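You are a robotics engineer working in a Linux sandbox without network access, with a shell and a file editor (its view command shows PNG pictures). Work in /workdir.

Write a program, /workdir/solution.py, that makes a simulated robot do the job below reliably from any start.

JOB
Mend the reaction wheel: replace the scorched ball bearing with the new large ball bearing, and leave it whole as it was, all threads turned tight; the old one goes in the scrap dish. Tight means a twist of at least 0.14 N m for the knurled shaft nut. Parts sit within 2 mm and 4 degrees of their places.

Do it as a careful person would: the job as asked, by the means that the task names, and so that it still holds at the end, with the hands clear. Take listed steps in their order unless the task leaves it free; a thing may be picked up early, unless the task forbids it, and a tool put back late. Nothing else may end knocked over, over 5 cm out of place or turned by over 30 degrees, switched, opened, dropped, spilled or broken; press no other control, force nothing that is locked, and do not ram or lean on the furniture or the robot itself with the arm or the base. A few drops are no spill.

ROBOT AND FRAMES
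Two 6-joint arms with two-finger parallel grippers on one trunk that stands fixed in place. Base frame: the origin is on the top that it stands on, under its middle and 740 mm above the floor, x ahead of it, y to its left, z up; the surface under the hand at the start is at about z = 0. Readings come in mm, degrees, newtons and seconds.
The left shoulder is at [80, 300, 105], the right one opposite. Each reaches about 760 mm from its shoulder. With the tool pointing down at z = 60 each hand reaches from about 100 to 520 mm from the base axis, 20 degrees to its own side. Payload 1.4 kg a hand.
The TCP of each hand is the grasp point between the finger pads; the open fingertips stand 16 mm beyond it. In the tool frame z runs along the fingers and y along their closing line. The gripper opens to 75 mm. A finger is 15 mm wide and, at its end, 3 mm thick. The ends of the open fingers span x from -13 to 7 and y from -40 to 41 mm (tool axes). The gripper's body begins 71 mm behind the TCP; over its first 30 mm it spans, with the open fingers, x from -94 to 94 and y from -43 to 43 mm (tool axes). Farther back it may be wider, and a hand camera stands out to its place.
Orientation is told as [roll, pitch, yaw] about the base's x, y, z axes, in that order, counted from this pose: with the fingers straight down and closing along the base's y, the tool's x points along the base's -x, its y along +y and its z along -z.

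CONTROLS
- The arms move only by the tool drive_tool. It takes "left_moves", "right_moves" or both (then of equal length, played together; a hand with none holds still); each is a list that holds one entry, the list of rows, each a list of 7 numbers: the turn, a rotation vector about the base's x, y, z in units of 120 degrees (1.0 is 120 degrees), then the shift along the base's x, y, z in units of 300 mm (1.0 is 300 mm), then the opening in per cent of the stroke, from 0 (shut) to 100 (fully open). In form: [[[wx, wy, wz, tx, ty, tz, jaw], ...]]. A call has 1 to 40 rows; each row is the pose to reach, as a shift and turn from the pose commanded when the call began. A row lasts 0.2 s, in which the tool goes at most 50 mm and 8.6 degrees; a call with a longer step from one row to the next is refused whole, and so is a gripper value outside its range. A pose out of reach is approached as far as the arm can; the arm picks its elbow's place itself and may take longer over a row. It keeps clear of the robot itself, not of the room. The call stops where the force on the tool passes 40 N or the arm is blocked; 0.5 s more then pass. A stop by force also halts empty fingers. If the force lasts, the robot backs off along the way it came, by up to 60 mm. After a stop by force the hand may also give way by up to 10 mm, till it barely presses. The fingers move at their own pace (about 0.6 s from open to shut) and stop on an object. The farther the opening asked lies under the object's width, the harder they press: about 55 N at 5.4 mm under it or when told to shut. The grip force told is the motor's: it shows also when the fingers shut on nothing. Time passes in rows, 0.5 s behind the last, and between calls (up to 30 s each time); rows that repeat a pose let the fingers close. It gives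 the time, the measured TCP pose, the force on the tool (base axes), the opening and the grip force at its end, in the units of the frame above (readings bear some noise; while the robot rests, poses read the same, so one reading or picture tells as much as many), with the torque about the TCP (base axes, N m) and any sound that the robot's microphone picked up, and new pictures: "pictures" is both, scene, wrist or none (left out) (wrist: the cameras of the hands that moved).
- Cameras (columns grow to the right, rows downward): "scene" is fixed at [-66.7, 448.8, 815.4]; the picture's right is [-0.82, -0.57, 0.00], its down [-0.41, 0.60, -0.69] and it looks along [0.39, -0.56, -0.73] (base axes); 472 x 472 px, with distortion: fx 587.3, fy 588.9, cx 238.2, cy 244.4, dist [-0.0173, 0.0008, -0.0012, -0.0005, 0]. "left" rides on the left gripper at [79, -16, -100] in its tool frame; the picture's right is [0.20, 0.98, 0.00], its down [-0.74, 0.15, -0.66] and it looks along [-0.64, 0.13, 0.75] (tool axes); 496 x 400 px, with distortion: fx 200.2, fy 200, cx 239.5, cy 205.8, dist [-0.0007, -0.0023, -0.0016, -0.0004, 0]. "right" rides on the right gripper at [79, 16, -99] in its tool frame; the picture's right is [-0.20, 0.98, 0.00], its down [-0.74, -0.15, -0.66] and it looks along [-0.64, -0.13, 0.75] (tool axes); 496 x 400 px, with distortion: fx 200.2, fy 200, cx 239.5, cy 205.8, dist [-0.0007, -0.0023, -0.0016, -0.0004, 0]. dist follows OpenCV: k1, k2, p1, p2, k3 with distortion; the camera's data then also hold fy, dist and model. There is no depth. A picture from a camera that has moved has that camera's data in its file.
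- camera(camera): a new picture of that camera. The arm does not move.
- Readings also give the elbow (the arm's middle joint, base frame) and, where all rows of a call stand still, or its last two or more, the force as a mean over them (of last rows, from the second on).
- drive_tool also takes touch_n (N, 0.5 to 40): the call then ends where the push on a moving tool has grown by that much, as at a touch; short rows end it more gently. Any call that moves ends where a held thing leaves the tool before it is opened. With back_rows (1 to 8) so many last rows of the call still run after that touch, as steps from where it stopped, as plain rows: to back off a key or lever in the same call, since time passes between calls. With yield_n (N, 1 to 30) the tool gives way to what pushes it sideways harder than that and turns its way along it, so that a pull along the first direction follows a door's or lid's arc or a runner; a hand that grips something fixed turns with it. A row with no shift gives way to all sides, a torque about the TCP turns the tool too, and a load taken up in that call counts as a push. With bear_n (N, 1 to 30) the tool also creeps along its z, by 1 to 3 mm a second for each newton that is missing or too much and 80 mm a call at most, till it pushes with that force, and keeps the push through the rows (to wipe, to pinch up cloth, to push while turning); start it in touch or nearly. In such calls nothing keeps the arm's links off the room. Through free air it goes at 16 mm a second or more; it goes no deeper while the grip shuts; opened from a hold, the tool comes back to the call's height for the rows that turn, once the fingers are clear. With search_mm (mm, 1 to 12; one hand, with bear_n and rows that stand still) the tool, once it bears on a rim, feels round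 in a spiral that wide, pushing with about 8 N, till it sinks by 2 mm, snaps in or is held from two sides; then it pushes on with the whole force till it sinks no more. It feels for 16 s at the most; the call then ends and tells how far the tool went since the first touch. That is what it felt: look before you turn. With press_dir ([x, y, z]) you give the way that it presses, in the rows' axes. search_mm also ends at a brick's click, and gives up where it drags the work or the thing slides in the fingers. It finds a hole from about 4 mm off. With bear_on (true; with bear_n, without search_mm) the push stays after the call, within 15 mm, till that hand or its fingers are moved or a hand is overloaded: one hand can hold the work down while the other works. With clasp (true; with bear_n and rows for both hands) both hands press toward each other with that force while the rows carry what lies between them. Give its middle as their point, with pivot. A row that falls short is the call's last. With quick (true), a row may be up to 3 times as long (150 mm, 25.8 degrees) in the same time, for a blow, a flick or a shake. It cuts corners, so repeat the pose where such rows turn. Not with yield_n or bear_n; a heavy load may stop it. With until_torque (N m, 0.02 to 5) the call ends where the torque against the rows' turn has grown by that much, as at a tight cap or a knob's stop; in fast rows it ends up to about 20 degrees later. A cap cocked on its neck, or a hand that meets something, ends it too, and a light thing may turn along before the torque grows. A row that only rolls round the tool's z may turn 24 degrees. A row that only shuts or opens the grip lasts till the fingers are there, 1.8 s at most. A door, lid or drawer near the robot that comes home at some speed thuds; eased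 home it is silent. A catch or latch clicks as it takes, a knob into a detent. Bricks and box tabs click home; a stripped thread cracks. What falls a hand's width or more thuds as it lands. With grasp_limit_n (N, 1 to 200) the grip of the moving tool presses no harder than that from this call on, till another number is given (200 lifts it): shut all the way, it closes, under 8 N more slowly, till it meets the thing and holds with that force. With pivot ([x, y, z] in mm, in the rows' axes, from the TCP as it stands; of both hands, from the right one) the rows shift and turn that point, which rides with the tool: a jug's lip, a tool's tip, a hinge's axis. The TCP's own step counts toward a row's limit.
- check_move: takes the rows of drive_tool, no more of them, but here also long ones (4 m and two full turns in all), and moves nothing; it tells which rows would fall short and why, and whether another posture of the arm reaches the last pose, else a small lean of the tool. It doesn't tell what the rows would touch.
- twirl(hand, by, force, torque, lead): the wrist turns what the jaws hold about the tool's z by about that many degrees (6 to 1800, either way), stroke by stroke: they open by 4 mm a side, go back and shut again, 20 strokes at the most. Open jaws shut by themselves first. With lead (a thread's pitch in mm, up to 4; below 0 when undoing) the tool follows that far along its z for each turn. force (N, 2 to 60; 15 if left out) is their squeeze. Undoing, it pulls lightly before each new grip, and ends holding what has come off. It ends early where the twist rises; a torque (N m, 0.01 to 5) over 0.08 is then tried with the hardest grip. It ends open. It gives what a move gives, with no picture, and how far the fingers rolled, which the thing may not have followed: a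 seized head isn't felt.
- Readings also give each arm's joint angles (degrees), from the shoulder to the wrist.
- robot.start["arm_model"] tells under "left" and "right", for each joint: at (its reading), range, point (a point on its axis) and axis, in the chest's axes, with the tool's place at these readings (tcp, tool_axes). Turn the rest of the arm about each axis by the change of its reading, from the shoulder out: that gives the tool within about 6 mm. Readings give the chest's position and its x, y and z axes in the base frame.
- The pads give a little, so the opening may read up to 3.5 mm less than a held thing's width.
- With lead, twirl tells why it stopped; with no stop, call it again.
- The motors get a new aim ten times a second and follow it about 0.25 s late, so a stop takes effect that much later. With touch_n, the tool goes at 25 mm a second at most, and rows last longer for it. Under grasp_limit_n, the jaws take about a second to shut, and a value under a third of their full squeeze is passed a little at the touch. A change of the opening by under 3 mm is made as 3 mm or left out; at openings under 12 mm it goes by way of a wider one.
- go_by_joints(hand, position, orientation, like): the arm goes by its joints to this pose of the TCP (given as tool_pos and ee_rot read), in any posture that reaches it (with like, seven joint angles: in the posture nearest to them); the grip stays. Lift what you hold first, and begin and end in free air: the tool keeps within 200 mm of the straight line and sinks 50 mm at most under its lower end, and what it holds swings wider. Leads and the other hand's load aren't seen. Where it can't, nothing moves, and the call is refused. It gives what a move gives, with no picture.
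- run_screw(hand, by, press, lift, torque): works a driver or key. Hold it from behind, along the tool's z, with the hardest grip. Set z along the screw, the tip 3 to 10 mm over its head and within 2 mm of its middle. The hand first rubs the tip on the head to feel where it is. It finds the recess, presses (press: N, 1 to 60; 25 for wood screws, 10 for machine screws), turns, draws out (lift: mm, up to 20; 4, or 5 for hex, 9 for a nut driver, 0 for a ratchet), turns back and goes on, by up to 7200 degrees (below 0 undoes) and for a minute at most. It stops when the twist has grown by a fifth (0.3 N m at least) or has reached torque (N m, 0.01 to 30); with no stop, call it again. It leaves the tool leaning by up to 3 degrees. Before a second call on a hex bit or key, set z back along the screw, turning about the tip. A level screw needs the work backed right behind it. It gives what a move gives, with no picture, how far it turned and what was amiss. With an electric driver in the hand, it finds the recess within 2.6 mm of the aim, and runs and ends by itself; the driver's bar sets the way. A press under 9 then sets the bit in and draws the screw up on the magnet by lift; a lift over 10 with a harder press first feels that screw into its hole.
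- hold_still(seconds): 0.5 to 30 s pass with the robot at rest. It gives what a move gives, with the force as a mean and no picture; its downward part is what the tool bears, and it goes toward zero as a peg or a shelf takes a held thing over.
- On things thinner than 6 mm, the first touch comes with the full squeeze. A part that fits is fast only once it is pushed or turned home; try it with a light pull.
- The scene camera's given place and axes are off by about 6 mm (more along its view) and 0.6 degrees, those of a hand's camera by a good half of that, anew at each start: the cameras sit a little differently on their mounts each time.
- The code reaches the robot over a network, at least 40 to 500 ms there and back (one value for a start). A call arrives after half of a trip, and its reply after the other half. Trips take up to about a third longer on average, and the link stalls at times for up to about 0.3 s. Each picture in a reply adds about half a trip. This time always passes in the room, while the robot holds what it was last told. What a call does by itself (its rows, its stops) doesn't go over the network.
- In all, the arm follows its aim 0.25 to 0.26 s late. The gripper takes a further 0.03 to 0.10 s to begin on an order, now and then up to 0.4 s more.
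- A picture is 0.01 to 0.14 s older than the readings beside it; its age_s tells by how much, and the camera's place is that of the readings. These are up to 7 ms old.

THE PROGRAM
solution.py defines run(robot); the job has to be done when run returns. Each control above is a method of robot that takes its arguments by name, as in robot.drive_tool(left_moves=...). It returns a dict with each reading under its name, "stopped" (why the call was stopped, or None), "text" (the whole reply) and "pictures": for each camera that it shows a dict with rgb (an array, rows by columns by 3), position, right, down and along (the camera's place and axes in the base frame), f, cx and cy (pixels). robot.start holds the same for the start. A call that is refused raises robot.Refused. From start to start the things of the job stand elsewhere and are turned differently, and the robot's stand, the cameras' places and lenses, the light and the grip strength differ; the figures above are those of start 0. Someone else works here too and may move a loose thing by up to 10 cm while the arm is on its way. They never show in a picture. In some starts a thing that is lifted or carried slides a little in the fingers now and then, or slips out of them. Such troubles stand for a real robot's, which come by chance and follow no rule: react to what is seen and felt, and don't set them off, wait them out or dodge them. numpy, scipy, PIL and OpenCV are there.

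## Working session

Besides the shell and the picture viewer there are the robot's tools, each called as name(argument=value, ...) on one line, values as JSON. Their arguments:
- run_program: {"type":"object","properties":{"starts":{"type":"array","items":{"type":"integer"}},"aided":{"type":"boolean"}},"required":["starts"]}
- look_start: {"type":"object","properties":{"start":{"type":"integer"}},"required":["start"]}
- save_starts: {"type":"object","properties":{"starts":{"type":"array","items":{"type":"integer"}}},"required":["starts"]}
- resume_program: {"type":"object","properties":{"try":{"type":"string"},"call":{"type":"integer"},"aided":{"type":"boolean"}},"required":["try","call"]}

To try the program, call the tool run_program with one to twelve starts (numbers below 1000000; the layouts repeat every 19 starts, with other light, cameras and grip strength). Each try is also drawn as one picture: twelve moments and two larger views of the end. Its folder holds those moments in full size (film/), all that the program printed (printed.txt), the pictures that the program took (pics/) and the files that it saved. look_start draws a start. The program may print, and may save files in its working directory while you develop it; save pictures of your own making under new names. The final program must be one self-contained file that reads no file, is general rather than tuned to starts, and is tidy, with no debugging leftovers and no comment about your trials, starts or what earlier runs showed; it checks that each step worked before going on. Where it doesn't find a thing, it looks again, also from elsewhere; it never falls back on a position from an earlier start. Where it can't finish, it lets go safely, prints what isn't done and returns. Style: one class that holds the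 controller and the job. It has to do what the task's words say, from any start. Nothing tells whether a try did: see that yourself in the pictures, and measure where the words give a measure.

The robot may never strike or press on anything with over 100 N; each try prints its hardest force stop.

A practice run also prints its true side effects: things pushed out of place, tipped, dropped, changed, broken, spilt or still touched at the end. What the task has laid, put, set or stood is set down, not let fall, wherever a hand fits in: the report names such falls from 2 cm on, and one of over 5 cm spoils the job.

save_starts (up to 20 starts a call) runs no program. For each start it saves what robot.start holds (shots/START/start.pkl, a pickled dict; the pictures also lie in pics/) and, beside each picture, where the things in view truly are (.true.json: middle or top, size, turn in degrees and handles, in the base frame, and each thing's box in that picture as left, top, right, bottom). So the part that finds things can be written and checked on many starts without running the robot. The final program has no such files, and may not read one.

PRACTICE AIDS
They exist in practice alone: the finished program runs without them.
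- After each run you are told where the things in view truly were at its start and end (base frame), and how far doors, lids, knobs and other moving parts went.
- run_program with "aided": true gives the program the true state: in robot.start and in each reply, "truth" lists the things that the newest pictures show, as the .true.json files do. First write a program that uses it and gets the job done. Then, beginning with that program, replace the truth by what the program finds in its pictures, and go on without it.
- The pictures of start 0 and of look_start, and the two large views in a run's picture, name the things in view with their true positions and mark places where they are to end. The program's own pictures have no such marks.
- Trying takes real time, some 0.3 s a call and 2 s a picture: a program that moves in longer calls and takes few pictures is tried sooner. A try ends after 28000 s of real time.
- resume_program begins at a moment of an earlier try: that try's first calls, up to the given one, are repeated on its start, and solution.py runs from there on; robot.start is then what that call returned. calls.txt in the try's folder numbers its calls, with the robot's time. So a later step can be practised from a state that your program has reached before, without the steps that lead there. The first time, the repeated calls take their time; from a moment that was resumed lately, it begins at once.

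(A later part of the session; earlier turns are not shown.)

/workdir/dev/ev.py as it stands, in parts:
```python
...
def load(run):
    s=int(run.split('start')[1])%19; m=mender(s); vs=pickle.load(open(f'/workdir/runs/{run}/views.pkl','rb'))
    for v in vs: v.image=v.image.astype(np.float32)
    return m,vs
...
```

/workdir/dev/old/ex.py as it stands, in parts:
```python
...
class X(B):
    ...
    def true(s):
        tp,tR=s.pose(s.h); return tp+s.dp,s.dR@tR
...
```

```bash
cd /workdir/dev; cat p4_job.py p5_back.py p9_main.py
```

```text
    # ---------------------------------------------------------------- finding things

    def stand(self, direction, distance, height, lean):
        """A pose to look from; the direction counts toward the robot's middle."""
        place = self.around(direction * self.inward, distance, height)
        return self.reach(place, pose([0, 0, 0], leaning(lean)))

    def overlook(self, stand):
        self.go(stand, jaw=None if self.held else 75, pictures='wrist')
        return self.snap()

    def find_wheel(self, hand):
        """Sweep the table with one hand's camera; give the views if they show the wheel."""
        self.learn_arm('right' if hand == 'left' else 'left')
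        self.go(self.stand(-48, 227, 185, 10))
        self.learn_arm(hand)
        views = [self.overlook(self.stand(direction, *HIGH_STAND))
                 for direction in (-28, 0, 30, 55, 80)]
        fits = [self.fit_fingers(view) for view in views]
        most = max(count for _, count in fits)
        if most < 30:
            raise RuntimeError('the camera does not show the fingers')
        self.mount[:3, 3] -= np.median([shift for shift, count in fits if count > 0.8 * most], 0)
        tries = [self.find_jig(view) for view in views]
        for direction in (68, 42, 15):
            if any(place is not None for _, place in tries):
                break
            views.append(self.overlook(self.stand(direction, *SEARCH_STANDS[1])))
            tries.append(self.find_jig(views[-1]))
        best = int(np.argmax([count for count, _ in tries]))
        if tries[best][1] is None:
            return []
        self.error[18:] = tries[best][1]
        for view in [views[best]] + views[:best] + views[best + 1:]:
            self.register(view, WIDE_REACHES)
        return [self.orient(view) for view in views]

    def survey(self):
        """Find the wheel and choose the hand for it; then the dish, the bearing and bare table."""
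        views = self.find_wheel('left')
        if not views or self.jig[1, 3] < -40:
            views = self.find_wheel('right')
        if not views:
            raise RuntimeError('the wheel was not found')
        self.grid, self.room = self.clear_table(views)
        for name in ('dish', 'new bearing'):
            self.note(views, name)
        self.map_wall()
        for name in {'dish', 'new bearing'} - set(self.places):
            self.search(name)
        self.map_wall()

    def map_wall(self):
        """Take the far edge of the bare table as the foot of the leaflet, which leans back."""
        taken = (self.room == 0) & (self.grid[:, 0] > self.jig[0, 3] + 95)
        for name, frame in {'wheel': self.jig, **self.places}.items():
            size = {'wheel': 125, 'dish': 100}.get(name, 50)
            taken &= np.linalg.norm(self.grid - frame[:3, 3], axis=1) > size
        feet = [self.grid[taken & (self.grid[:, 1] == y)][:1, :2] for y in range(-600, 601, 30)]
        self.wall = [(x + depth + 18, y, 18, 30 + 2.5 * depth)
                     for x, y in np.vstack(feet) for depth in (0, 30, 60, 90)]

    def note(self, views, name):
        """Take a thing's place from the fit that is best and that most other fits agree with."""
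        if name == 'dish':
            seen = [found for found in map(self.see_dish, views) if found]
        else:
            seen = [found for view in views for found in self.sightings(view, name)]

        def support(found):
            return found.count + sum(other.count for other in seen if np.linalg.norm(
                other.pose[:2, 3] - found.pose[:2, 3]) < 20)

        if seen:
            self.places[name] = max(seen, key=support).pose
        return bool(seen)

    def forget(self, name):
        if name in self.places:
            self.lost_at[name] = self.places.pop(name)[:3, 3]

    def views_round(self, point):
        """Views of a point from three sides, with the fingertips as close over it as is safe."""
        obstacles, points, views = self.obstacles(), self.hand_points(75), []
        self.jaw = 75
        for yaw in (-60, 0, 60, 30, -30, 90, -90):
            goals = (self.hand_for(point + UP * height, pose(UP * 16, leaning(lean)), yaw)
                     for height in (35, 55, 75, 95) for lean in (25, 12, 38, 0))
            for goal in goals:
                if self.clearances(goal, points, obstacles).min() > 15 and self.is_free(goal):
                    self.go(*self.route(goal), pictures='wrist')
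                    views.append(self.look())
                    break
            if len(views) == 3:
                break
        return views

    def inspect(self, name, point):
        """Find out whether and how a part lies near a point."""
        part = PARTS[name]
        for _ in range(3):
            frame = self.agreed_pose(self.views_round(point + UP * part.top), name)
            self.places.pop(name, None)
            if frame is None:
                return False
            if name != 'nut' and frame[2, 2] < 0:
                frame = turned_over(name, frame)
            self.places[name], before, point = frame, point, self.footing(name, frame)
            if np.linalg.norm((point - before)[:2]) < 50:
                break
        return True

    def search(self, name):
        """Look for a thing from above: first round where it was last, then all over the table."""
        self.forget(name)
        last, tried = self.lost_at.get(name, self.jig[:3, 3]) * [1, 1, 0], []
        if name != 'dish' and self.inspect(name, last):
            return
        stands = [self.stand(direction, *row)
                  for row in SEARCH_STANDS for direction in range(-46, 91, 17)]
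        stands.sort(key=lambda stand: np.linalg.norm((carry(stand, [-15, 0, 100]) - last)[:2]))
        obstacles, points = self.obstacles(), self.hand_points(self.jaw)
        for stand in stands:
            if self.clearances(stand, points, obstacles).min() < 15 or not self.is_free(stand):
                continue
            self.go(*self.route(stand), pictures='wrist')
            view = self.look()
            if name == 'dish':
                if self.note([view], name):
                    return
                continue
            for point in (self.footing(name, found.pose) for found in self.guesses(view, name)[:3]):
                if all(np.linalg.norm((point - other)[:2]) > 25 for other in tried):
                    tried.append(point)
                    if self.inspect(name, point):
                        return
        raise RuntimeError('the %s was not found' % name)

    # ---------------------------------------------------------------- on the table

    @staticmethod
    def footing(name, frame):
        """Where an upright part would stand to be gripped at the same point as one at this pose."""
        core = UP * (PARTS[name].toe + 4.5)
        return carry(frame, core) - core

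    @staticmethod
    def askew(frame):
        return abs(frame[2, 2]) < np.cos(np.radians(9))

    def hold_for(self, name, frame):
        """The yaw and the grip that take a part so that it can be stood upright, with most room."""
        foot, options = self.footing(name, frame), []
        obstacles, points = self.obstacles(name), self.hand_points(PARTS[name].width + 20)
        yaws = np.arange(-105, 106, 15)
        if self.askew(frame):
            across = np.degrees(np.arctan2(frame[1, 2], frame[0, 2])) - self.bearing_of(foot)
            yaws = (across + np.array([0, 180])) % 360 - 180
        for lean in PICK_LEANS:
            grip = self.grip_of(name, lean)
            for yaw in yaws:
                goals = [self.hand_for(foot + UP * height, grip, yaw) for height in (0, 30)]
                needed = self.lean_in(np.linalg.inv(goals[0]) @ frame)
                room = self.clearances(goals[0], points, obstacles)
                cost = (abs(needed) + abs(needed - np.clip(needed, *PUT_LEANS)) + abs(yaw) / 10
                        + (np.maximum(15 - room, 0) + 4 * np.maximum(3 - room, 0)).sum())
                options.append((cost, goals, yaw, grip))
        for _, goals, yaw, grip in sorted(options, key=lambda option: option[0]):
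            if self.joints_for(goals[1]) is not None and self.is_free(goals[0]):
                return yaw, grip
        raise RuntimeError('the %s is out of reach' % name)

    def hover(self, name):
        """Bring the open fingers over a loose part; give the yaw and the grip that take it."""
        part = PARTS[name]
        for _ in range(4):
            if name not in self.places:
                self.search(name)
            frame = self.places[name]
            yaw, grip = self.hold_for(name, frame)
            self.jaw = part.width + 20
            self.travel(self.footing(name, frame) + UP * (part.top - part.toe + 24), grip, yaw)
            view = self.look()
            if self.askew(frame):
                return yaw, grip
            if not self.note([view], name):
                self.forget(name)
            elif np.linalg.norm(gap(self.places[name], frame)[:3]) < 12:
                return yaw, grip
        raise RuntimeError('the %s was not found from near by' % name)

    def pick_up(self, name):
        yaw, grip = self.hover(name)

        def goal_in(view):
            found = self.fit_part(view, name, self.places[name], (2, 1.5, 0.3), 4)
            if found.good:
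                self.places[name] = found.pose
            elif angle(self.places[name][:3, 2], UP) < 9:
                raise RuntimeError('the %s is no longer under the hand' % name)
            return self.hand_for(self.footing(name, self.places[name]), grip, yaw)

        foot = self.footing(name, self.places[name])
        above = PARTS[name].top - PARTS[name].toe + 10
        self.go(*[self.hand_for(foot + UP * height, grip, yaw) for height in (above, 0.5)],
                speed=70, pictures='wrist')
        self.align(goal_in, 1.3, 1.1)
        frame = self.places[name]
        self.forget(name)
        self.grasp(name, frame)
        self.rise(18)
        self.gauge(self.look())

    def fetch(self, name):
        """Take a loose part; till it sits straight in the fingers, stand it up and take it anew."""
        for _ in range(6):
            self.pick_up(name)
            if -7 < self.lean_in(self.held.pose) < (9 if name == 'nut' else 39):
                return
            self.set_down()
        raise RuntimeError('the %s could not be stood upright' % name)

    def parking_spot(self, name):
        """A bare place near the wheel where the hand can stand a part and take it up again."""
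        radius, wheel = PARTS[name].radius, self.jig[:3, 3]
        distance = np.linalg.norm(self.grid[:, :2] - self.column, axis=1)
        spare = self.room - radius - 22
        for other, frame in self.places.items():
            size = 70 if other == 'dish' else PARTS[other].radius
            apart = 70 if 'cover' in (name, other) else 55
            spare = np.minimum(spare, np.linalg.norm(self.grid - frame[:3, 3], axis=1)
                               - radius - size - apart)
        for snag in self.snags:
            spare = np.minimum(spare, np.linalg.norm((self.grid - snag)[:, :2], axis=1) - 130)
        beyond = self.grid - wheel
        # Each excess is weighed: tight room, the arm's reach, the mast, the leaflet, the dish's side.
        excesses = [(12, -spare), (3, np.abs(distance - 330) - 75),
                    (3, 200 - np.linalg.norm(self.grid, axis=1)), (1.5, beyond[:, 0] - 20),
                    (radius / 80, 60 + beyond[:, 1] * self.inward)]
        cost = np.linalg.norm(beyond, axis=1) + sum(weight * np.maximum(excess, 0)
                                                    for weight, excess in excesses)
        obstacles, points = self.obstacles(), self.hand_points(PARTS[name].width + 14)
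        stance = self.stance()
        stays_over = angle(self.held.pose[:3, 2], stance[:3, 2]) > 108

        def has_room(spot, grip, yaw):
            goal = self.hand_for(spot, grip, yaw)
            return self.clearances(goal, points, obstacles).min() > 8 and self.is_free(goal)

        for spot in self.grid[np.argsort(cost)[:3000:3]]:
            if has_room(spot, stance, 0) and (not stays_over or any(
                    has_room(spot, self.grip_of(name, PICK_LEANS[0]), yaw) for yaw in (-75, 75))):
                return spot
        raise RuntimeError('there is no room to put the %s down' % name)

    def set_down(self):
        """Stand the held part on a bare place: lower it till the table bears it, and let go."""
        name = self.held.name
        part, spot = PARTS[name], self.parking_spot(name)
        self.travel(spot + UP * 16, self.stance())
        self.gauge(self.look())
        stance = self.stance()
        for depth in (0, 4, 8):
            self.go(self.reach(spot - UP * depth, stance), speed=30, free=False,
                    push=-part.weight - 1)
            foot = carry(self.tool, stance[:3, 3])
            if foot[2] > -depth - 1:
                break
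        self.places[name] = pose(foot * [1, 1, 0])
        if angle(self.held.pose[:3, 2], stance[:3, 2]) > 25:
            self.forget(name)
        self.release()
        self.rise(part.top - part.toe + 16)

    def scrap(self, name):
        """Lay a part in the dish, and see it lying there."""
        if not self.held and name not in self.stack and self.lies_in_dish(name):
            return
        self.take(name)
        for _ in range(4):
            foot = self.places['dish'][:3, 3] * [1, 1, 0]
            self.travel(foot + UP * 52, self.held.pose)
            view = self.look()
            self.gauge(view)
            if not self.note([view], 'dish'):
                self.search('dish')
            elif np.linalg.norm(self.places['dish'][:2, 3] - foot[:2]) < 25:
                break
        else:
            raise RuntimeError('the dish was not found from near by')
        foot, grip = carry(self.places['dish'], UP * DISH.floor), self.held.pose
        points = np.vstack([carry(grip, solid(PARTS[name].profile)),
                            *self.hand_pieces(self.width)[1:]])
        lift = foot[2] - carry(self.reach(foot, grip), points)[:, 2].min()
        self.go(*[self.reach(foot + UP * (lift + height), grip) for height in (28, 2)], speed=60)
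        if self.load_foot()[2] > foot[2] + lift + 5:
            self.go(self.reach(foot + UP * lift, grip), speed=30, free=False)
        self.places[name] = pose([*self.load_foot()[:2], foot[2]])
        self.release(8)
        if not self.lies_in_dish(name):
            raise RuntimeError('the %s is not seen in the dish' % name)

    def lies_in_dish(self, name):
        """Look whether a part has the dish's colour all round it."""
        if name not in self.places:
            self.search(name)
        if self.on_jig(self.places[name][:3, 3], 20):
            return False
        self.travel(self.places[name][:3, 3] * [1, 1, 0] + UP * 56, self.grip_of(name))
        return self.in_dish(self.look(), name)

    def in_dish(self, view, name):
        hulls = [cv2.convexHull(points) for points in self.blobs(view, DISH.colour, DISH.floor)]
        circles = map(cv2.minEnclosingCircle, self.blobs(view, PARTS[name].colour, DISH.floor))
        return any(11 < size < 40 and cv2.pointPolygonTest(hull, middle, True) > size / 2 + 4
                   for middle, size in circles for hull in hulls)

    # ---------------------------------------------------------------- on the shaft

    def over_seat(self, name, height=0.0):
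        return self.on_shaft(name, height)[:3, 3]

    def load_height(self):
        return self.load_foot()[2] - PARTS[self.held.name].seat

    @staticmethod
    def clear_height(name):
        """How far over its seat a part has to be to pass over the rest of the wheel."""
        return SHAFT_TIP + (12 if name == 'cover' else 8) - PARTS[name].seat

    def shaft_grip(self, name):
        """The grip with the least lean in which the arm can lift a part clear of the wheel."""
        foot = self.over_seat(name, self.clear_height(name) + 10)
        for lean in range(0, 30, 2):
            if self.joints_for(self.hand_for(foot, self.grip_of(name, lean))) is not None:
                return self.grip_of(name, lean)
        raise RuntimeError('the wheel is out of reach')

    def above_shaft(self, name, grip):
        """Bring the open fingers over a part in the wheel, and look."""
        part = PARTS[name]
        self.jaw = part.width + 16
        height = max(SHAFT_TIP - part.seat, part.top + self.stack.get(name, 0)) - part.toe + 10
        self.travel(self.over_seat(name, height), grip)
        views = []

        def goal_in(view):
            views.append(view)
            return self.reach(self.over_seat(name, height), grip)

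        self.align(goal_in, 3.5)
        return views[-1]

    def grip_on_shaft(self, name):
        grip = self.shaft_grip(name)
        self.above_shaft(name, grip)

        def goal_in(view=None):
            return self.hand_for(self.on_shaft(name)[:3, 3], grip)

        self.go(goal_in(), speed=60, pictures='wrist')
        self.align(goal_in, 1.1)
        self.grasp(name, self.on_shaft(name))

    def slide(self, way):
        """Work the held part up (1) off its fit or down (-1) to its seat, harder while it stays."""
        name, height = self.held.name, self.load_height()
        part, force, step = PARTS[name], 0.0, 14.0
        while way < 0 or height < part.snug:
            target = max(height + way * step, -1)
            goal = self.hand_for(self.over_seat(name, target), self.held.pose)
            unhindered = self.go(goal, push=way * force - part.weight * (way < 0 < force),
                                 speed=45, free=False, may_stop=force > 20)
            before, height = height, self.load_height()
            if height < part.snug:
                self.stack[name] = max(height, 0)
            if way * (height - before) > 4.5:
                step = 12
            elif force > 30 or not unhindered:
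                break
            elif force and name not in self.stack:
                raise RuntimeError('the %s does not go on the shaft' % name)
            else:
                force, step = force + 6.7, 4
        else:
            return True
        self.go(self.hand_for(self.over_seat(name, height), self.held.pose), free=False)
        return False

    def pull_off(self, name):
        self.grip_on_shaft(name)
        if not self.slide(1):
            raise RuntimeError('the %s does not come off' % name)
        del self.stack[name]
        if name == 'flywheel':
            self.stack.pop('small bearing', None)
        self.go(self.reach(self.over_seat(name, self.clear_height(name)), self.held.pose), speed=70,
                free=False)

    def take(self, name):
        """Get a part into the hand from wherever it is."""
        if self.held:
            return
        if name not in self.stack:
            self.fetch(name)
        elif name == 'nut':
            self.unscrew_nut()
        else:
            self.pull_off(name)

    def park(self, name):
        """Get a part out of the wheel and onto the table."""
        if not self.held and name not in self.stack:
            if name not in self.places:
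                self.search(name)
            if not self.on_jig(self.places[name][:3, 3], PARTS[name].radius):
                return
        self.take(name)
        self.set_down()

    def check_shaft(self, view, name):
        """Note whether a view shows a part on the shaft, and tell whether it is home."""
        height = self.shaft_height(view, name)
        self.stack.pop(name, None)
        if height is not None:
            self.stack[name] = max(height, 0)
        return height is not None and height < HOME

    def press_on(self, name):
        """Put a part on the shaft and push it home, until it is seen there."""
        part = PARTS[name]
        if name in self.stack:
            self.grip_on_shaft(name)
        else:
            self.take(name)
            self.travel(self.over_seat(name, self.clear_height(name)), self.held.pose)
            for gate in part.gates:
                def goal_in(view):
                    self.gauge(view, (0.8, 0.8, 0.8))
                    return self.reach(self.over_seat(name, gate), self.held.pose)

                if gate != part.gates[0]:
                    self.go(self.reach(self.over_seat(name, gate), self.held.pose), speed=50,
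                            pictures='wrist')
                self.align(goal_in, 0.9 if gate == part.gates[-1] else 1.6, 2.5)
        self.slide(-1)
        self.release()
        if not self.check_shaft(self.above_shaft(name, self.shaft_grip(name)), name):
            raise RuntimeError('the %s is not home' % name)
        self.stack[name] = 0.0

    def see_to(self, name):
        """Fit a part that should have come back with another one, unless it is seen at home."""
        if self.held or not self.check_shaft(self.above_shaft(name, self.shaft_grip(name)), name):
            self.press_on(name)

    # ---------------------------------------------------------------- the nut

    def grip_nut(self, yaw, squeeze):
        """Open the fingers, roll them to yaw round the nut, measure its height and shut them."""
        grip, self.held = self.grip_of('nut'), None

        def goal_in(view=None):
            height = view and self.nut_height(view, self.stack['nut'])
            if height is not None:
                self.stack['nut'] = height
            return self.hand_for(self.on_shaft('nut')[:3, 3] + UP * 0.5, grip, yaw)

        self.go(goal_in(), jaw=44, spin=110, quick=True, pictures='wrist')
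        self.align(goal_in, 1.3, 1.2, 3)
        self.grasp('nut', self.on_shaft('nut'), squeeze)

    def roll_nut(self, height, yaw, spin=110, **options):
        goal = self.hand_for(self.over_seat('nut', height), self.held.pose, yaw)
        return self.go(goal, spin=spin, quick=True, free=False, **options)

    def unscrew_nut(self):
        """Undo the nut stroke by stroke, until a light pull takes it off."""
        self.above_shaft('nut', self.grip_of('nut'))
        for _ in range(18):
            self.grip_nut(-STROKE, 200)
            self.stack['nut'] += PITCH * STROKE / 180
            height = self.stack['nut']
            self.roll_nut(height, STROKE)
            if height > PARTS['nut'].snug - 0.7:
                before = self.load_height()
                self.roll_nut(height + 2, STROKE, push=6)
                if self.load_height() > before + 3.2:
                    del self.stack['nut']
                    self.roll_nut(22, STROKE)
                    self.roll_nut(22, 0)
                    return
                self.roll_nut(height, STROKE)
        raise RuntimeError('the nut does not come off')

    def start_nut(self):
        """Set the held nut on the shaft's tip, trying until its hole slips over it."""
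        nut = PARTS['nut']

        def centre(view, height):
            hole = self.nut_hole(view, pose(np.r_[self.load_foot()[:2], height]))
            if hole is not None:
                foot = hole - nut.top * (view.tool @ self.held.pose)[:3, 2]
                self.held.pose[:3, 3] = carry(np.linalg.inv(view.tool), foot)

        def goal_in(view):
            centre(view, self.load_foot()[2])
            return self.hand_for(self.over_seat('nut', nut.gates[0]), self.held.pose)

        self.travel(self.over_seat('nut', 18), self.held.pose)
        for _ in range(7):
            self.align(goal_in, 0.7, 1.8)
            self.roll_nut(nut.snug - 1, 0, speed=20, push=-2.5, pictures='wrist')
            view = self.look()
            height = self.nut_height(view, nut.snug)
            if (height is not None and height < nut.snug + 1.6
                    and self.load_foot()[2] < SHAFT_TIP):
                centre(view, nut.seat + height)
                self.stack['nut'] = height
                return
            centre(view, SHAFT_TIP + 0.2)
            self.roll_nut(nut.gates[0] + 1, 0, pictures='wrist')
        raise RuntimeError('the nut does not go on the shaft')

    def meets_seat(self, swing):
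        """Turn the nut on slowly by at most that angle; tell whether its seat stopped the hand."""
        yaw = max(self.yaw_of(self.held.pose) - swing, -STROKE)
        return not self.roll_nut(self.stack['nut'], yaw, min(swing / 2, 30), until_torque=TIGHT,
                                 may_stop=True)

    def screw_on(self, name):
        """Run the nut down until its seat has stopped the hand twice, and see it there."""
        if name not in self.stack:
            self.take(name)
            self.start_nut()
        else:
            self.above_shaft(name, self.grip_of(name))
        lead = PITCH * STROKE / 180
        for count in range(20):
            if not self.held:
                self.grip_nut(STROKE, NUT_SQUEEZE)
            height = max(self.stack[name], 0)
            if count >= 5 and height > PARTS[name].snug - 1:
                self.release(16)
                self.park(name)
                self.forget(name)
                raise RuntimeError('the nut does not take the thread')
            self.stack[name] = max(height - lead, 0)
            if height > lead + 0.6:
                self.roll_nut(height - lead, -STROKE,
                              push=-2.5 * (height > PARTS[name].snug - 1.2))
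            elif self.meets_seat(360 * height / PITCH + 110) and self.meets_seat(20):
                self.release(16)
                height = self.nut_height(self.look(), 0)
                if height is not None and height < 0.6:
                    self.rise(30)
                    return
            self.held = None
        raise RuntimeError('the nut does not get tight')

    # ---------------------------------------------------------------- the job

    def recover(self, name):
        """After a setback: empty the hand, and find out whether the part is in the wheel."""
        if self.held and name not in self.stack:
            if self.blocked and not self.on_jig(self.load_foot(), 0):
                self.snags.append(self.load_foot())
            self.rise(max(self.clear_height(name) - self.load_height(), 0))
            self.set_down()
            return
        self.held = None
        self.set_jaw(min(max(self.width, PARTS[name].width) + 14, 75))
        self.rise(max(140 - self.tool[2, 3], 0))
        if name not in self.places:
            self.travel(self.over_seat('cover', 50), self.shaft_grip('cover'))
            self.check_shaft(self.look(), name)

    def persist(self, action, name):
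        for attempt in range(ATTEMPTS):
            try:
                if attempt:
                    self.recover(name)
                return action(name)
            except SETBACKS as error:
                if attempt == ATTEMPTS - 1:
                    raise
                print('Trying again, as %s.' % error)

    def withdraw(self):
        """Put down or let go of what is held, and lift the hand clear."""
        if self.held and self.held.name not in self.stack:
            self.rise(max(self.clear_height(self.held.name) - self.load_height(), 0))
            self.set_down()
        self.held = None
        self.set_jaw(75)
        self.rise(max(165 - self.tool[2, 3], 0))

    def steps(self):
        plan = [('take the cover off', self.park, 'cover'),
                ('take the nut off', self.park, 'nut'),
                ('take the flywheel off', self.park, 'flywheel'),
                ('scrap the old bearing', self.scrap, 'old bearing'),
                ('fit the new bearing', self.press_on, 'new bearing'),
                ('fit the flywheel', self.press_on, 'flywheel'),
                ('fit the small bearing', self.see_to, 'small bearing'),
                ('tighten the nut', self.screw_on, 'nut'),
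                ('fit the cover', self.press_on, 'cover')]
        return [('find the things', self.survey)] + [
            (text, partial(self.persist, action, name)) for text, action, name in plan]

    def work(self):
        steps = self.steps()
        try:
            while steps:
                steps[0][1]()
                del steps[0]
            print('The wheel is mended.')
        except SETBACKS as error:
            print('Stopped, as %s. Not done: %s.' % (error, ', '.join(text for text, _ in steps)))
        try:
            self.withdraw()
        except SETBACKS as error:
            print('The hand is not clear, as %s.' % error)


def run(robot):
    WheelMender(robot).work()
```

```bash
cd /workdir/runs/028_start9/film; python3 -c "
import cv2,numpy as np
a=cv2.imread('00_0s.png');b=cv2.imread('11_501s.png');print(a.shape)
d=cv2.absdiff(a,b)
cv2.imwrite('/tmp/a.png',np.hstack([a,b,np.clip(d.astype(int)*3,0,255).astype(np.uint8)]))
"; cd /workdir; ls shots | head -30; grep -l leaflet shots/9/pics/*.true.json; python3 - <<'E'
import json,glob
for f in sorted(glob.glob('/workdir/shots/9/pics/*.true.json')):
    d=json.load(open(f))
    items=d if isinstance(d,list) else d.get('things',d)
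    for t in items:
        if 'leaflet' in json.dumps(t): print(f,t)
E
```

```text
(400, 640, 3)
0
1
10
11
12
13
14
15
16
17
18
2
3
4
5
6
7
8
9
shots/9/pics/000_left.true.json
shots/9/pics/000_right.true.json
shots/9/pics/000_scene.true.json
/workdir/shots/9/pics/000_left.true.json {'name': 'leaflet', 'centre': [395.0, -40.0, 133.0], 'size': [420.0, 193.0, 265.0], 'yaw': -84.0, 'tilt': 0, 'foot_top_z': [0.0, 265.0], 'box': [-22, -4, 141, 191]}
/workdir/shots/9/pics/000_right.true.json {'name': 'leaflet', 'centre': [395.0, -40.0, 133.0], 'size': [420.0, 193.0, 265.0], 'yaw': -84.0, 'tilt': 0, 'foot_top_z': [0.0, 265.0], 'box': [268, 70, 500, 413]}
/workdir/shots/9/pics/000_scene.true.json {'name': 'leaflet', 'centre': [395.0, -40.0, 133.0], 'size': [420.0, 193.0, 265.0], 'yaw': -84.0, 'tilt': 0, 'foot_top_z': [0.0, 265.0], 'box': [110, 114, 290, 314]}
```

View /tmp/a.png

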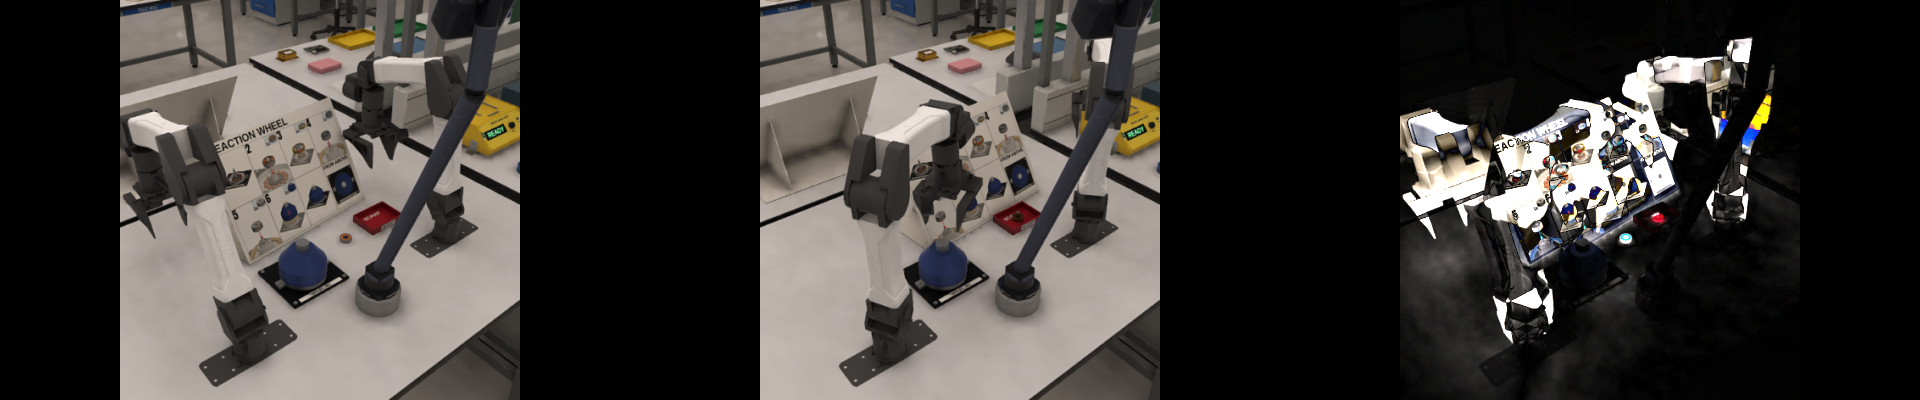

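```bash
cd /workdir/runs/028_start9/film; python3 -c "
import cv2,numpy as np,glob
fs=sorted(glob.glob('*.png'))
ims=[cv2.resize(cv2.imread(f)[60:330,180:460],None,fx=1.4,fy=1.4) for f in fs]
for im,f in zip(ims,fs): cv2.putText(im,f,(5,20),0,0.6,(0,255,255),2)
cv2.imwrite('/tmp/a.png',np.vstack([np.hstack(ims[i:i+4]) for i in (0,4,8)]))
"; cd ..; sed -n 1,12p calls.txt | cut -c1-200; ls pics | head; ls pics | wc -l
```

```text
1 3.0 s drive_tool
2 5.4 s drive_tool
3 7.4 s drive_tool
4 9.4 s drive_tool
5 11.3 s drive_tool
6 13.1 s drive_tool
7 19.2 s drive_tool
8 20.6 s drive_tool
9 22.1 s drive_tool
10 23.3 s drive_tool
11 25.0 s drive_tool
12 26.1 s hold_still
000_left.json
000_left.png
000_right.json
000_right.png
000_scene.json
000_scene.png
002_left.json
002_left.png
004_left.json
004_left.png
200
```

View /tmp/a.png

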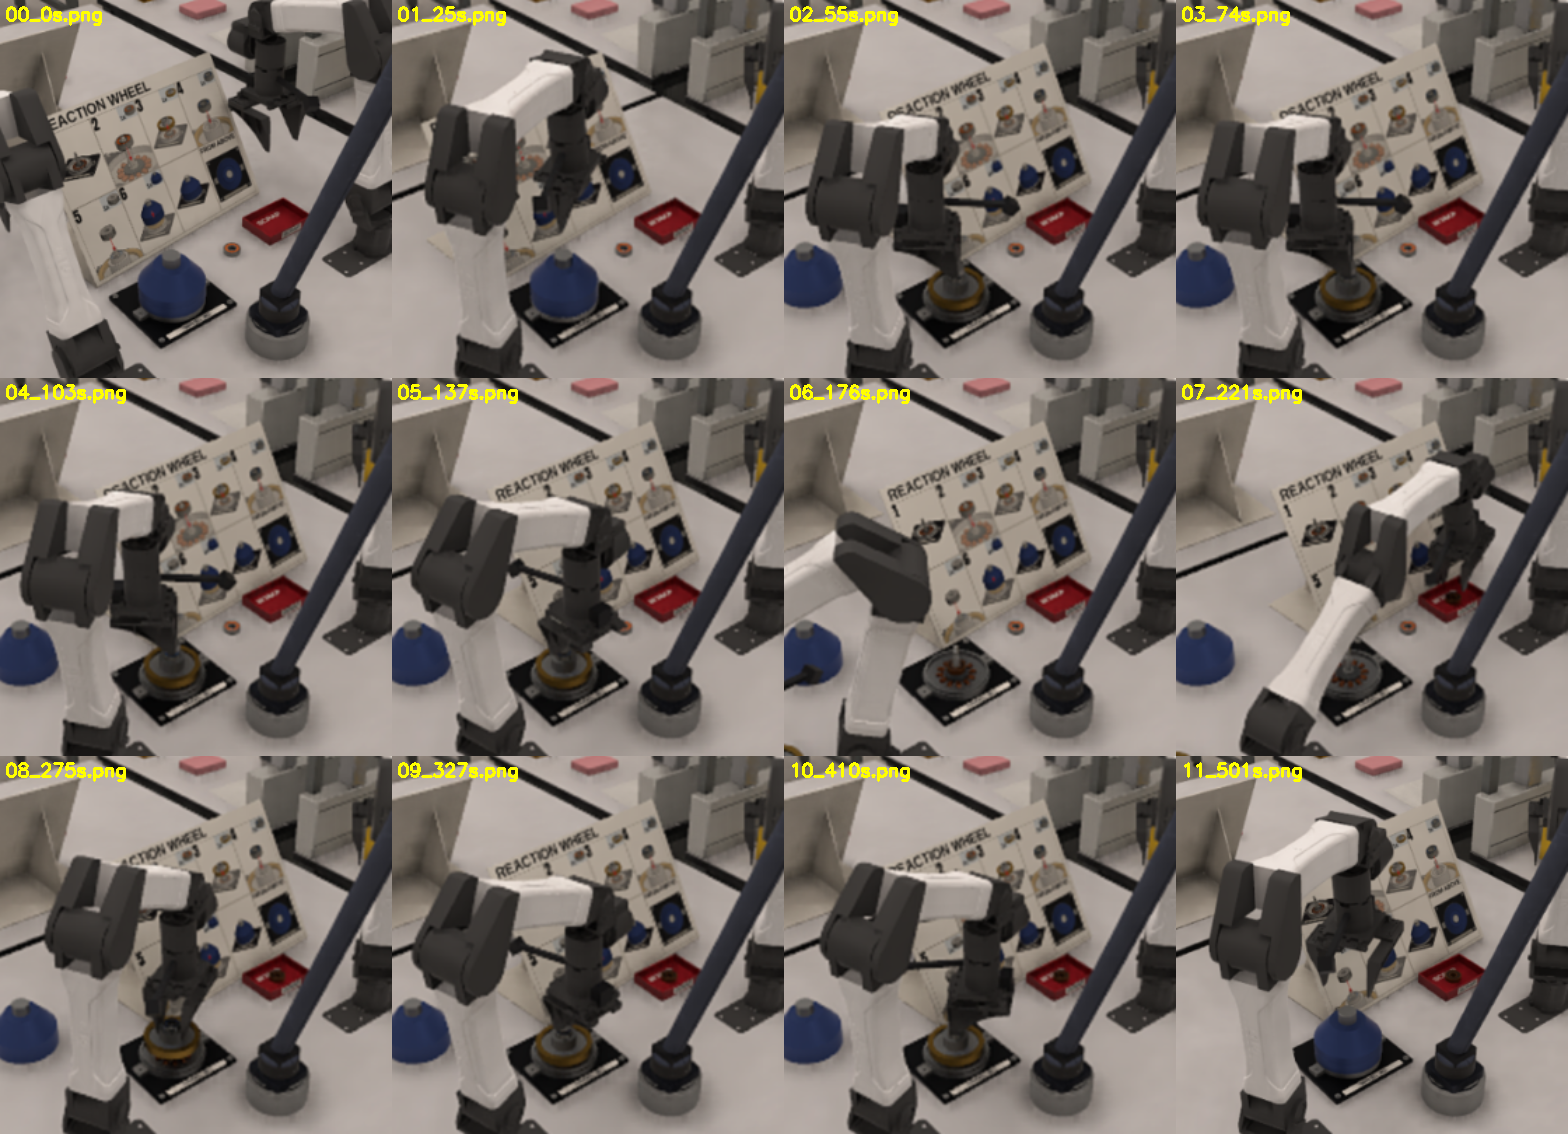

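```bash
cd /workdir/dev; sed -n 1,215p p2_eye.py; cat mk.py
```

```text
    # ---------------------------------------------------------------- seeing

    def snap(self):
        """The newest picture of the hand's camera, in linear light with the table as white."""
        if self.hand not in self.now['pictures']:
            self.call('camera', camera=self.hand)
        picture = self.now['pictures'].pop(self.hand)
        if self.mount is None:
            axes = np.transpose([picture['right'], picture['down'], picture['along']])
            self.mount = np.linalg.inv(self.read_pose(self.hand)) @ pose(
                picture['position'], Rotation.from_matrix(axes).as_matrix())
        image = (picture['rgb'].astype(np.float32) / 255) ** 2.2
        pixels = image[::4, ::4].reshape(-1, 3)
        light = pixels @ LIGHT
        white = np.median(pixels[light >= np.percentile(light, 75)], axis=0)
        return SimpleNamespace(
            image=image / white, q=self.q, width=self.width, held=self.held,
            matrix=np.array([[picture['f'], 0, picture['cx']],
                             [0, picture.get('fy', picture['f']), picture['cy']], [0, 0, 1]]),
            dist=np.array(picture.get('dist', np.zeros(5)), float))

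    def orient(self, view):
        """Place a view's camera by the arm's model as it stands, and mask the hand in it."""
        view.tool = self.true_chain(view.q)[0]
        view.camera = view.tool @ self.mount
        view.eye = view.camera[:3, 3]
        view.blind = self.shade(view, [carry(view.tool, c) for c in self.hand_pieces(view.width)])
        return view

    @staticmethod
    def hand_pieces(width):
        """Corners of convex pieces that make up the hand, in tool axes."""
        pieces = [box(BODY)]
        for side in (1, -1):
            sections = [box([(x, 7), (side * width / 2, side * (width / 2 + thick)), (z,)])
                        for z, x, thick in FINGER_SECTIONS]
            pieces += [np.vstack(pair) for pair in zip(sections, sections[1:])]
        return pieces

    @staticmethod
    def project(view, points):
        local = (np.asarray(points, float) - view.eye) @ view.camera[:3, :3]
        x, y = np.moveaxis(local[..., :2] / np.maximum(local[..., 2:], 1.0), -1, 0)
        k1, k2, p1, p2, k3 = view.dist
        r = np.minimum(x * x + y * y, 3.5)
        gain = 1 + r * (k1 + r * (k2 + r * k3))
        bent = np.stack([x * gain + 2 * p1 * x * y + p2 * (r + 2 * x * x),
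                         y * gain + p1 * (r + 2 * y * y) + 2 * p2 * x * y], -1)
        return bent * np.diag(view.matrix)[:2] + view.matrix[:2, 2]

    @staticmethod
    def ground(view, pixels, height):
        """Where the rays through pixels meet a level plane; far away for those that rise."""
        flat = cv2.undistortPoints(np.reshape(pixels, (-1, 1, 2)).astype(float), view.matrix,
                                   view.dist)[:, 0]
        rays = np.c_[flat, np.ones(len(flat))] @ view.camera[:3, :3].T
        return view.eye + rays * (height - view.eye[2]) / np.minimum(rays[:, 2:], -1e-3)

    def shade(self, view, pieces, margin=2):
        """A mask of what convex pieces cover in a view."""
        mask = np.zeros(view.image.shape[:2], np.uint8)
        for piece in pieces:
            corners = np.clip(self.project(view, piece), -3e4, 3e4).round().astype(np.int32)
            cv2.fillConvexPoly(mask, cv2.convexHull(corners), 1)
        return cv2.dilate(mask, np.ones((2 * margin + 1,) * 2, np.uint8))

    @staticmethod
    def sample(image, pixels, border=0.0, mode=cv2.INTER_LINEAR):
        grid = pixels.astype(np.float32).reshape(-1, pixels.shape[-2], 2)
        values = cv2.remap(image, grid, None, mode, borderValue=(border,) * 4)
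        return values.reshape(pixels.shape[:-1] + image.shape[2:])

    def hides(self, mask, pixels):
        inner = np.pad(mask[4:-4, 4:-4], 4, constant_values=1)
        return self.sample(inner, pixels, 1, cv2.INTER_NEAREST) > 0

    def trace(self, view, frame, outline):
        """An outline's points in the base frame and in the picture, with its normals there."""
        edges = outline(carry(np.linalg.inv(frame), view.eye))
        points = carry(frame, edges[:, :3])
        pixels = self.project(view, points)
        along = unit(self.project(view, carry(frame, edges[:, :3] + 0.2 * edges[:, 3:])) - pixels)
        return points, pixels, along[:, ::-1] * [-1, 1]

    def scan(self, view, frame, outline, plane, blind, shifts):
        """The one of these shifts that lays an outline on the strongest rising edges."""
        points, _, normals = self.trace(view, frame, outline)
        pixels = self.project(view, points + shifts[:, None])
        smooth = np.sqrt(np.maximum(cv2.GaussianBlur(plane, (0, 0), 0.8), 0) + 0.01)
        rise = self.sample(smooth, pixels + 1.5 * normals) - self.sample(smooth,
                                                                         pixels - 1.5 * normals)
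        scores = (np.clip(rise, -0.1, 0.25) * ~self.hides(blind, pixels)).mean(axis=1)
        return nudge(frame, np.r_[shifts[scores.argmax()], 0, 0, 0]), scores.max()

    def fit(self, view, frame, doubt, outline, plane, blind, is_edge, reaches=(4, 2.5, 1.5, 1.5)):
        """Move a pose till its outline lies on the picture's edges; doubt is its covariance."""
        twist, prior = np.zeros(6), np.linalg.inv(doubt)
        for reach in reaches:
            start = nudge(frame, twist)
            points, pixels, normals = self.trace(view, start, outline)
            steps = np.arange(-reach - 3, reach + 3.01, 0.5)
            across = pixels[:, None] + steps[:, None] * normals[:, None]
            along = (normals[:, ::-1] * [0.7, -0.7])[:, None]
            values = sum(self.sample(plane, across + k * along, mode=cv2.INTER_CUBIC)
                         for k in (-1, 0, 1)) / 3
            slope = ndimage.gaussian_filter1d(values, 1.5, axis=1, order=1)
            rows, peak = np.arange(len(points)), slope[:, 6:-6].argmax(axis=1) + 6
            a, b, c = (slope[rows, peak + k] for k in (-1, 0, 1))
            offset = steps[peak] + 0.25 * (a - c) / np.minimum(a - 2 * b + c, -1e-9)
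            shown = ~self.hides(blind, pixels)
            good = shown & (b >= a) & (b >= c) & is_edge(values[rows, peak - 4],
                                                         values[rows, peak + 4])
            pull = np.stack([((self.project(view, points + 0.05 * axis) - pixels) * normals).sum(1)
                             for axis in np.eye(3)], -1) / 0.05
            jacobian = np.c_[pull, np.radians(np.cross(points - start[:3, 3], pull))][good]
            offset, change = offset[good], np.zeros(6)
            for loose in (4, 2, 1, 1, 1):
                miss = offset - jacobian @ change
                weight = 1 / (0.3 ** 2 * (1 + (miss / (0.2 * reach * loose)) ** 2))
                known = jacobian.T @ (jacobian * weight[:, None]) + prior
                change = np.linalg.solve(known, jacobian.T @ (weight * offset) - prior @ twist)
            twist = twist + change
        count = int((np.abs(offset - jacobian @ change) < 0.5).sum())
        return SimpleNamespace(pose=nudge(frame, twist), doubt=np.linalg.inv(known), count=count,
                               share=count / max(shown.sum(), 1))

    def fit_fingers(self, view):
        """Find the camera's true place on the hand from the fingers' outlines."""
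        edges = []
        for side in (1, -1):
            corners = (FINGER_EDGE + [0, view.width / 2, 0]) * [1, side, 1]
            corners[-1] = corners[-2] + 0.65 * (corners[-1] - corners[-2])
            for start, end, count in zip(corners, corners[1:], (12, 3, 2, 8, 8)):
                edges.append(stroke(start, end, count) * [1, 1, 1, -side, -side, -side])
        edges = np.vstack(edges)
        self.orient(view)
        plane, blind = view.image @ LIGHT, np.zeros_like(view.blind)
        shifts = box([np.arange(-14, 14.1)] * 2 + [(-6, 0, 6)]) @ view.camera[:3, :3].T
        rough = self.scan(view, view.tool, lambda eye: edges, plane, blind, shifts)[0]
        found = self.fit(view, rough, np.diag([25.0] * 3 + [1e-4] * 3), lambda eye: edges, plane,
                         blind, lambda low, high: (low < 0.35 * high) & (high > 0.2))
        return carry(np.linalg.inv(view.tool), found.pose[:3, 3]), found.count

    @staticmethod
    def jig_outline(eye):
        edges = []
        for start, end in zip(PLATE, np.roll(PLATE, -1, axis=0)):
            faces_eye = (start + end) @ (eye[:2] - start) > 0
            height = 0 if faces_eye else PLATE_TOP
            edges += [stroke([*a, height], [*b, height], 20) for a, b in
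                      ((start, start + 0.55 * (end - start)), (start + 0.45 * (end - start), end))]
        for start, end, count in zip(LABEL, np.roll(LABEL, -1, axis=0), (3, 30, 3, 30)):
            edges.append(stroke([*start, PLATE_TOP + 0.2], [*end, PLATE_TOP + 0.2], count))
        return np.vstack(edges)

    @staticmethod
    def part_outline(name, eye):
        """The round edges of a part that show to an eye at that place in the part's frame."""
        part, edges = PARTS[name], []
        face = -1 if part.under and eye[2] < part.top / 2 else 1
        for height, radius, side in part.rings if face > 0 else part.under:
            points = ring(height if face > 0 else part.top - height, radius, side * face)
            normals = UP + part.slope * unit(points[:, :3] * [1, 1, 0])
            facing = ((eye - points[:, :3]) * normals).sum(axis=1)
            edges.append(points[facing >= min(facing.max(), 0)] if part.slope else points)
        if part.lip and (face < 0 or not part.under):
            points = ring(0, part.lip, -face)
            edges.append(points[((eye - points[:, :3]) * unit(points[:, :3])).sum(axis=1) > 35])
        return np.vstack(edges)

    def on_shaft(self, name, height=None):
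        """A part's pose in the wheel: at a height over its seat, or where it is known to be."""
        return self.jig @ pose(UP * (PARTS[name].seat + (self.stack[name] if height is None
                                                          else height)))

    def behind_load(self, view):
        """A mask of what the hand and its load hide."""
        if not view.held:
            return view.blind
        load = carry(view.tool @ view.held.pose, solid(PARTS[view.held.name].profile))
        return view.blind | self.shade(view, [load], 3)

    def fit_jig(self, view, reaches=(6, 3, 2, 1.5)):
        """Fit the jig's plate and label; also give the fit's slope along the unknowns."""
        self.orient(view)
        pieces = [carry(self.jig, solid(TRAY))]
        pieces += [carry(self.on_shaft(name), solid(PARTS[name].profile)) for name in self.stack]
        lever = np.eye(6)
        lever[:3, 3:] = np.radians(np.cross(np.eye(3), self.jig[:3, 3] - view.tool[:3, 3])).T
        hand = np.c_[self.true_chain(view.q)[1], np.kron(np.eye(2), view.tool[:3, :3]), np.eye(6)]
        slope = np.c_[-lever @ hand, np.eye(6)[:, [0, 1, 5]]]
        found = self.fit(view, self.jig, slope @ self.doubt @ slope.T, self.jig_outline,
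                         view.image @ LIGHT, self.behind_load(view) | self.shade(view, pieces, 3),
                         lambda low, high: (low < 0.12 * high) & (high > 0.2), reaches)
        return found, slope

    def register(self, view, reaches=(6, 3, 2, 1.5)):
        """Correct the arm's model by the jig in a view; tell whether the jig was seen."""
        keep = np.ones(21)
        keep[12:18] = np.exp(-np.abs(view.q - self.q_seen).max() / 40)
        drift = (1 - keep[12] ** 2) * np.square([1] * 3 + [0.3] * 3)
        self.error *= keep
        self.doubt *= np.outer(keep, keep)
        self.doubt[12:18, 12:18] += np.diag(drift + np.square([0.3] * 3 + [0.1] * 3))
        self.q_seen = view.q
        found, slope = self.fit_jig(view, reaches)
        view.registered = found.count >= 30 and found.share > 0.45
        if view.registered:
            before = slope @ self.doubt @ slope.T
            gain = self.doubt @ slope.T @ np.linalg.inv(before)
            seen = np.linalg.inv(view.tool) @ found.pose
            for _ in range(3):
                self.error += gain @ gap(self.true_chain(view.q)[0] @ seen, self.jig)
            self.doubt += gain @ (found.doubt - before) @ gain.T
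            self.orient(view)
"""python3 dev/mk.py [resume=RUN:CALL] [stop=NAME] [extra=FILE] [final]"""
import sys; sys.path.insert(0,'/workdir/dev')
import build
a=dict(x.split('=') if '=' in x else (x,1) for x in sys.argv[1:]); src=build.source()
if 'final' not in a:
    r=a.get('resume'); r=r and (r.split(':')[0],int(r.split(':')[1]))
    src+='\n\nextra=None\n'+(open(a['extra']).read() if 'extra' in a else '')+f"\nimport sys; sys.path.insert(0,'/workdir/dev')\nimport dbg\nrun=dbg.make(globals(),{r!r},{a.get('stop')!r},extra,{eval('dict('+a['drop'].replace(':','=')+')') if 'drop' in a else None!r})\n"
open('/workdir/solution.py','w').write(src); compile(src,'s','exec')
```

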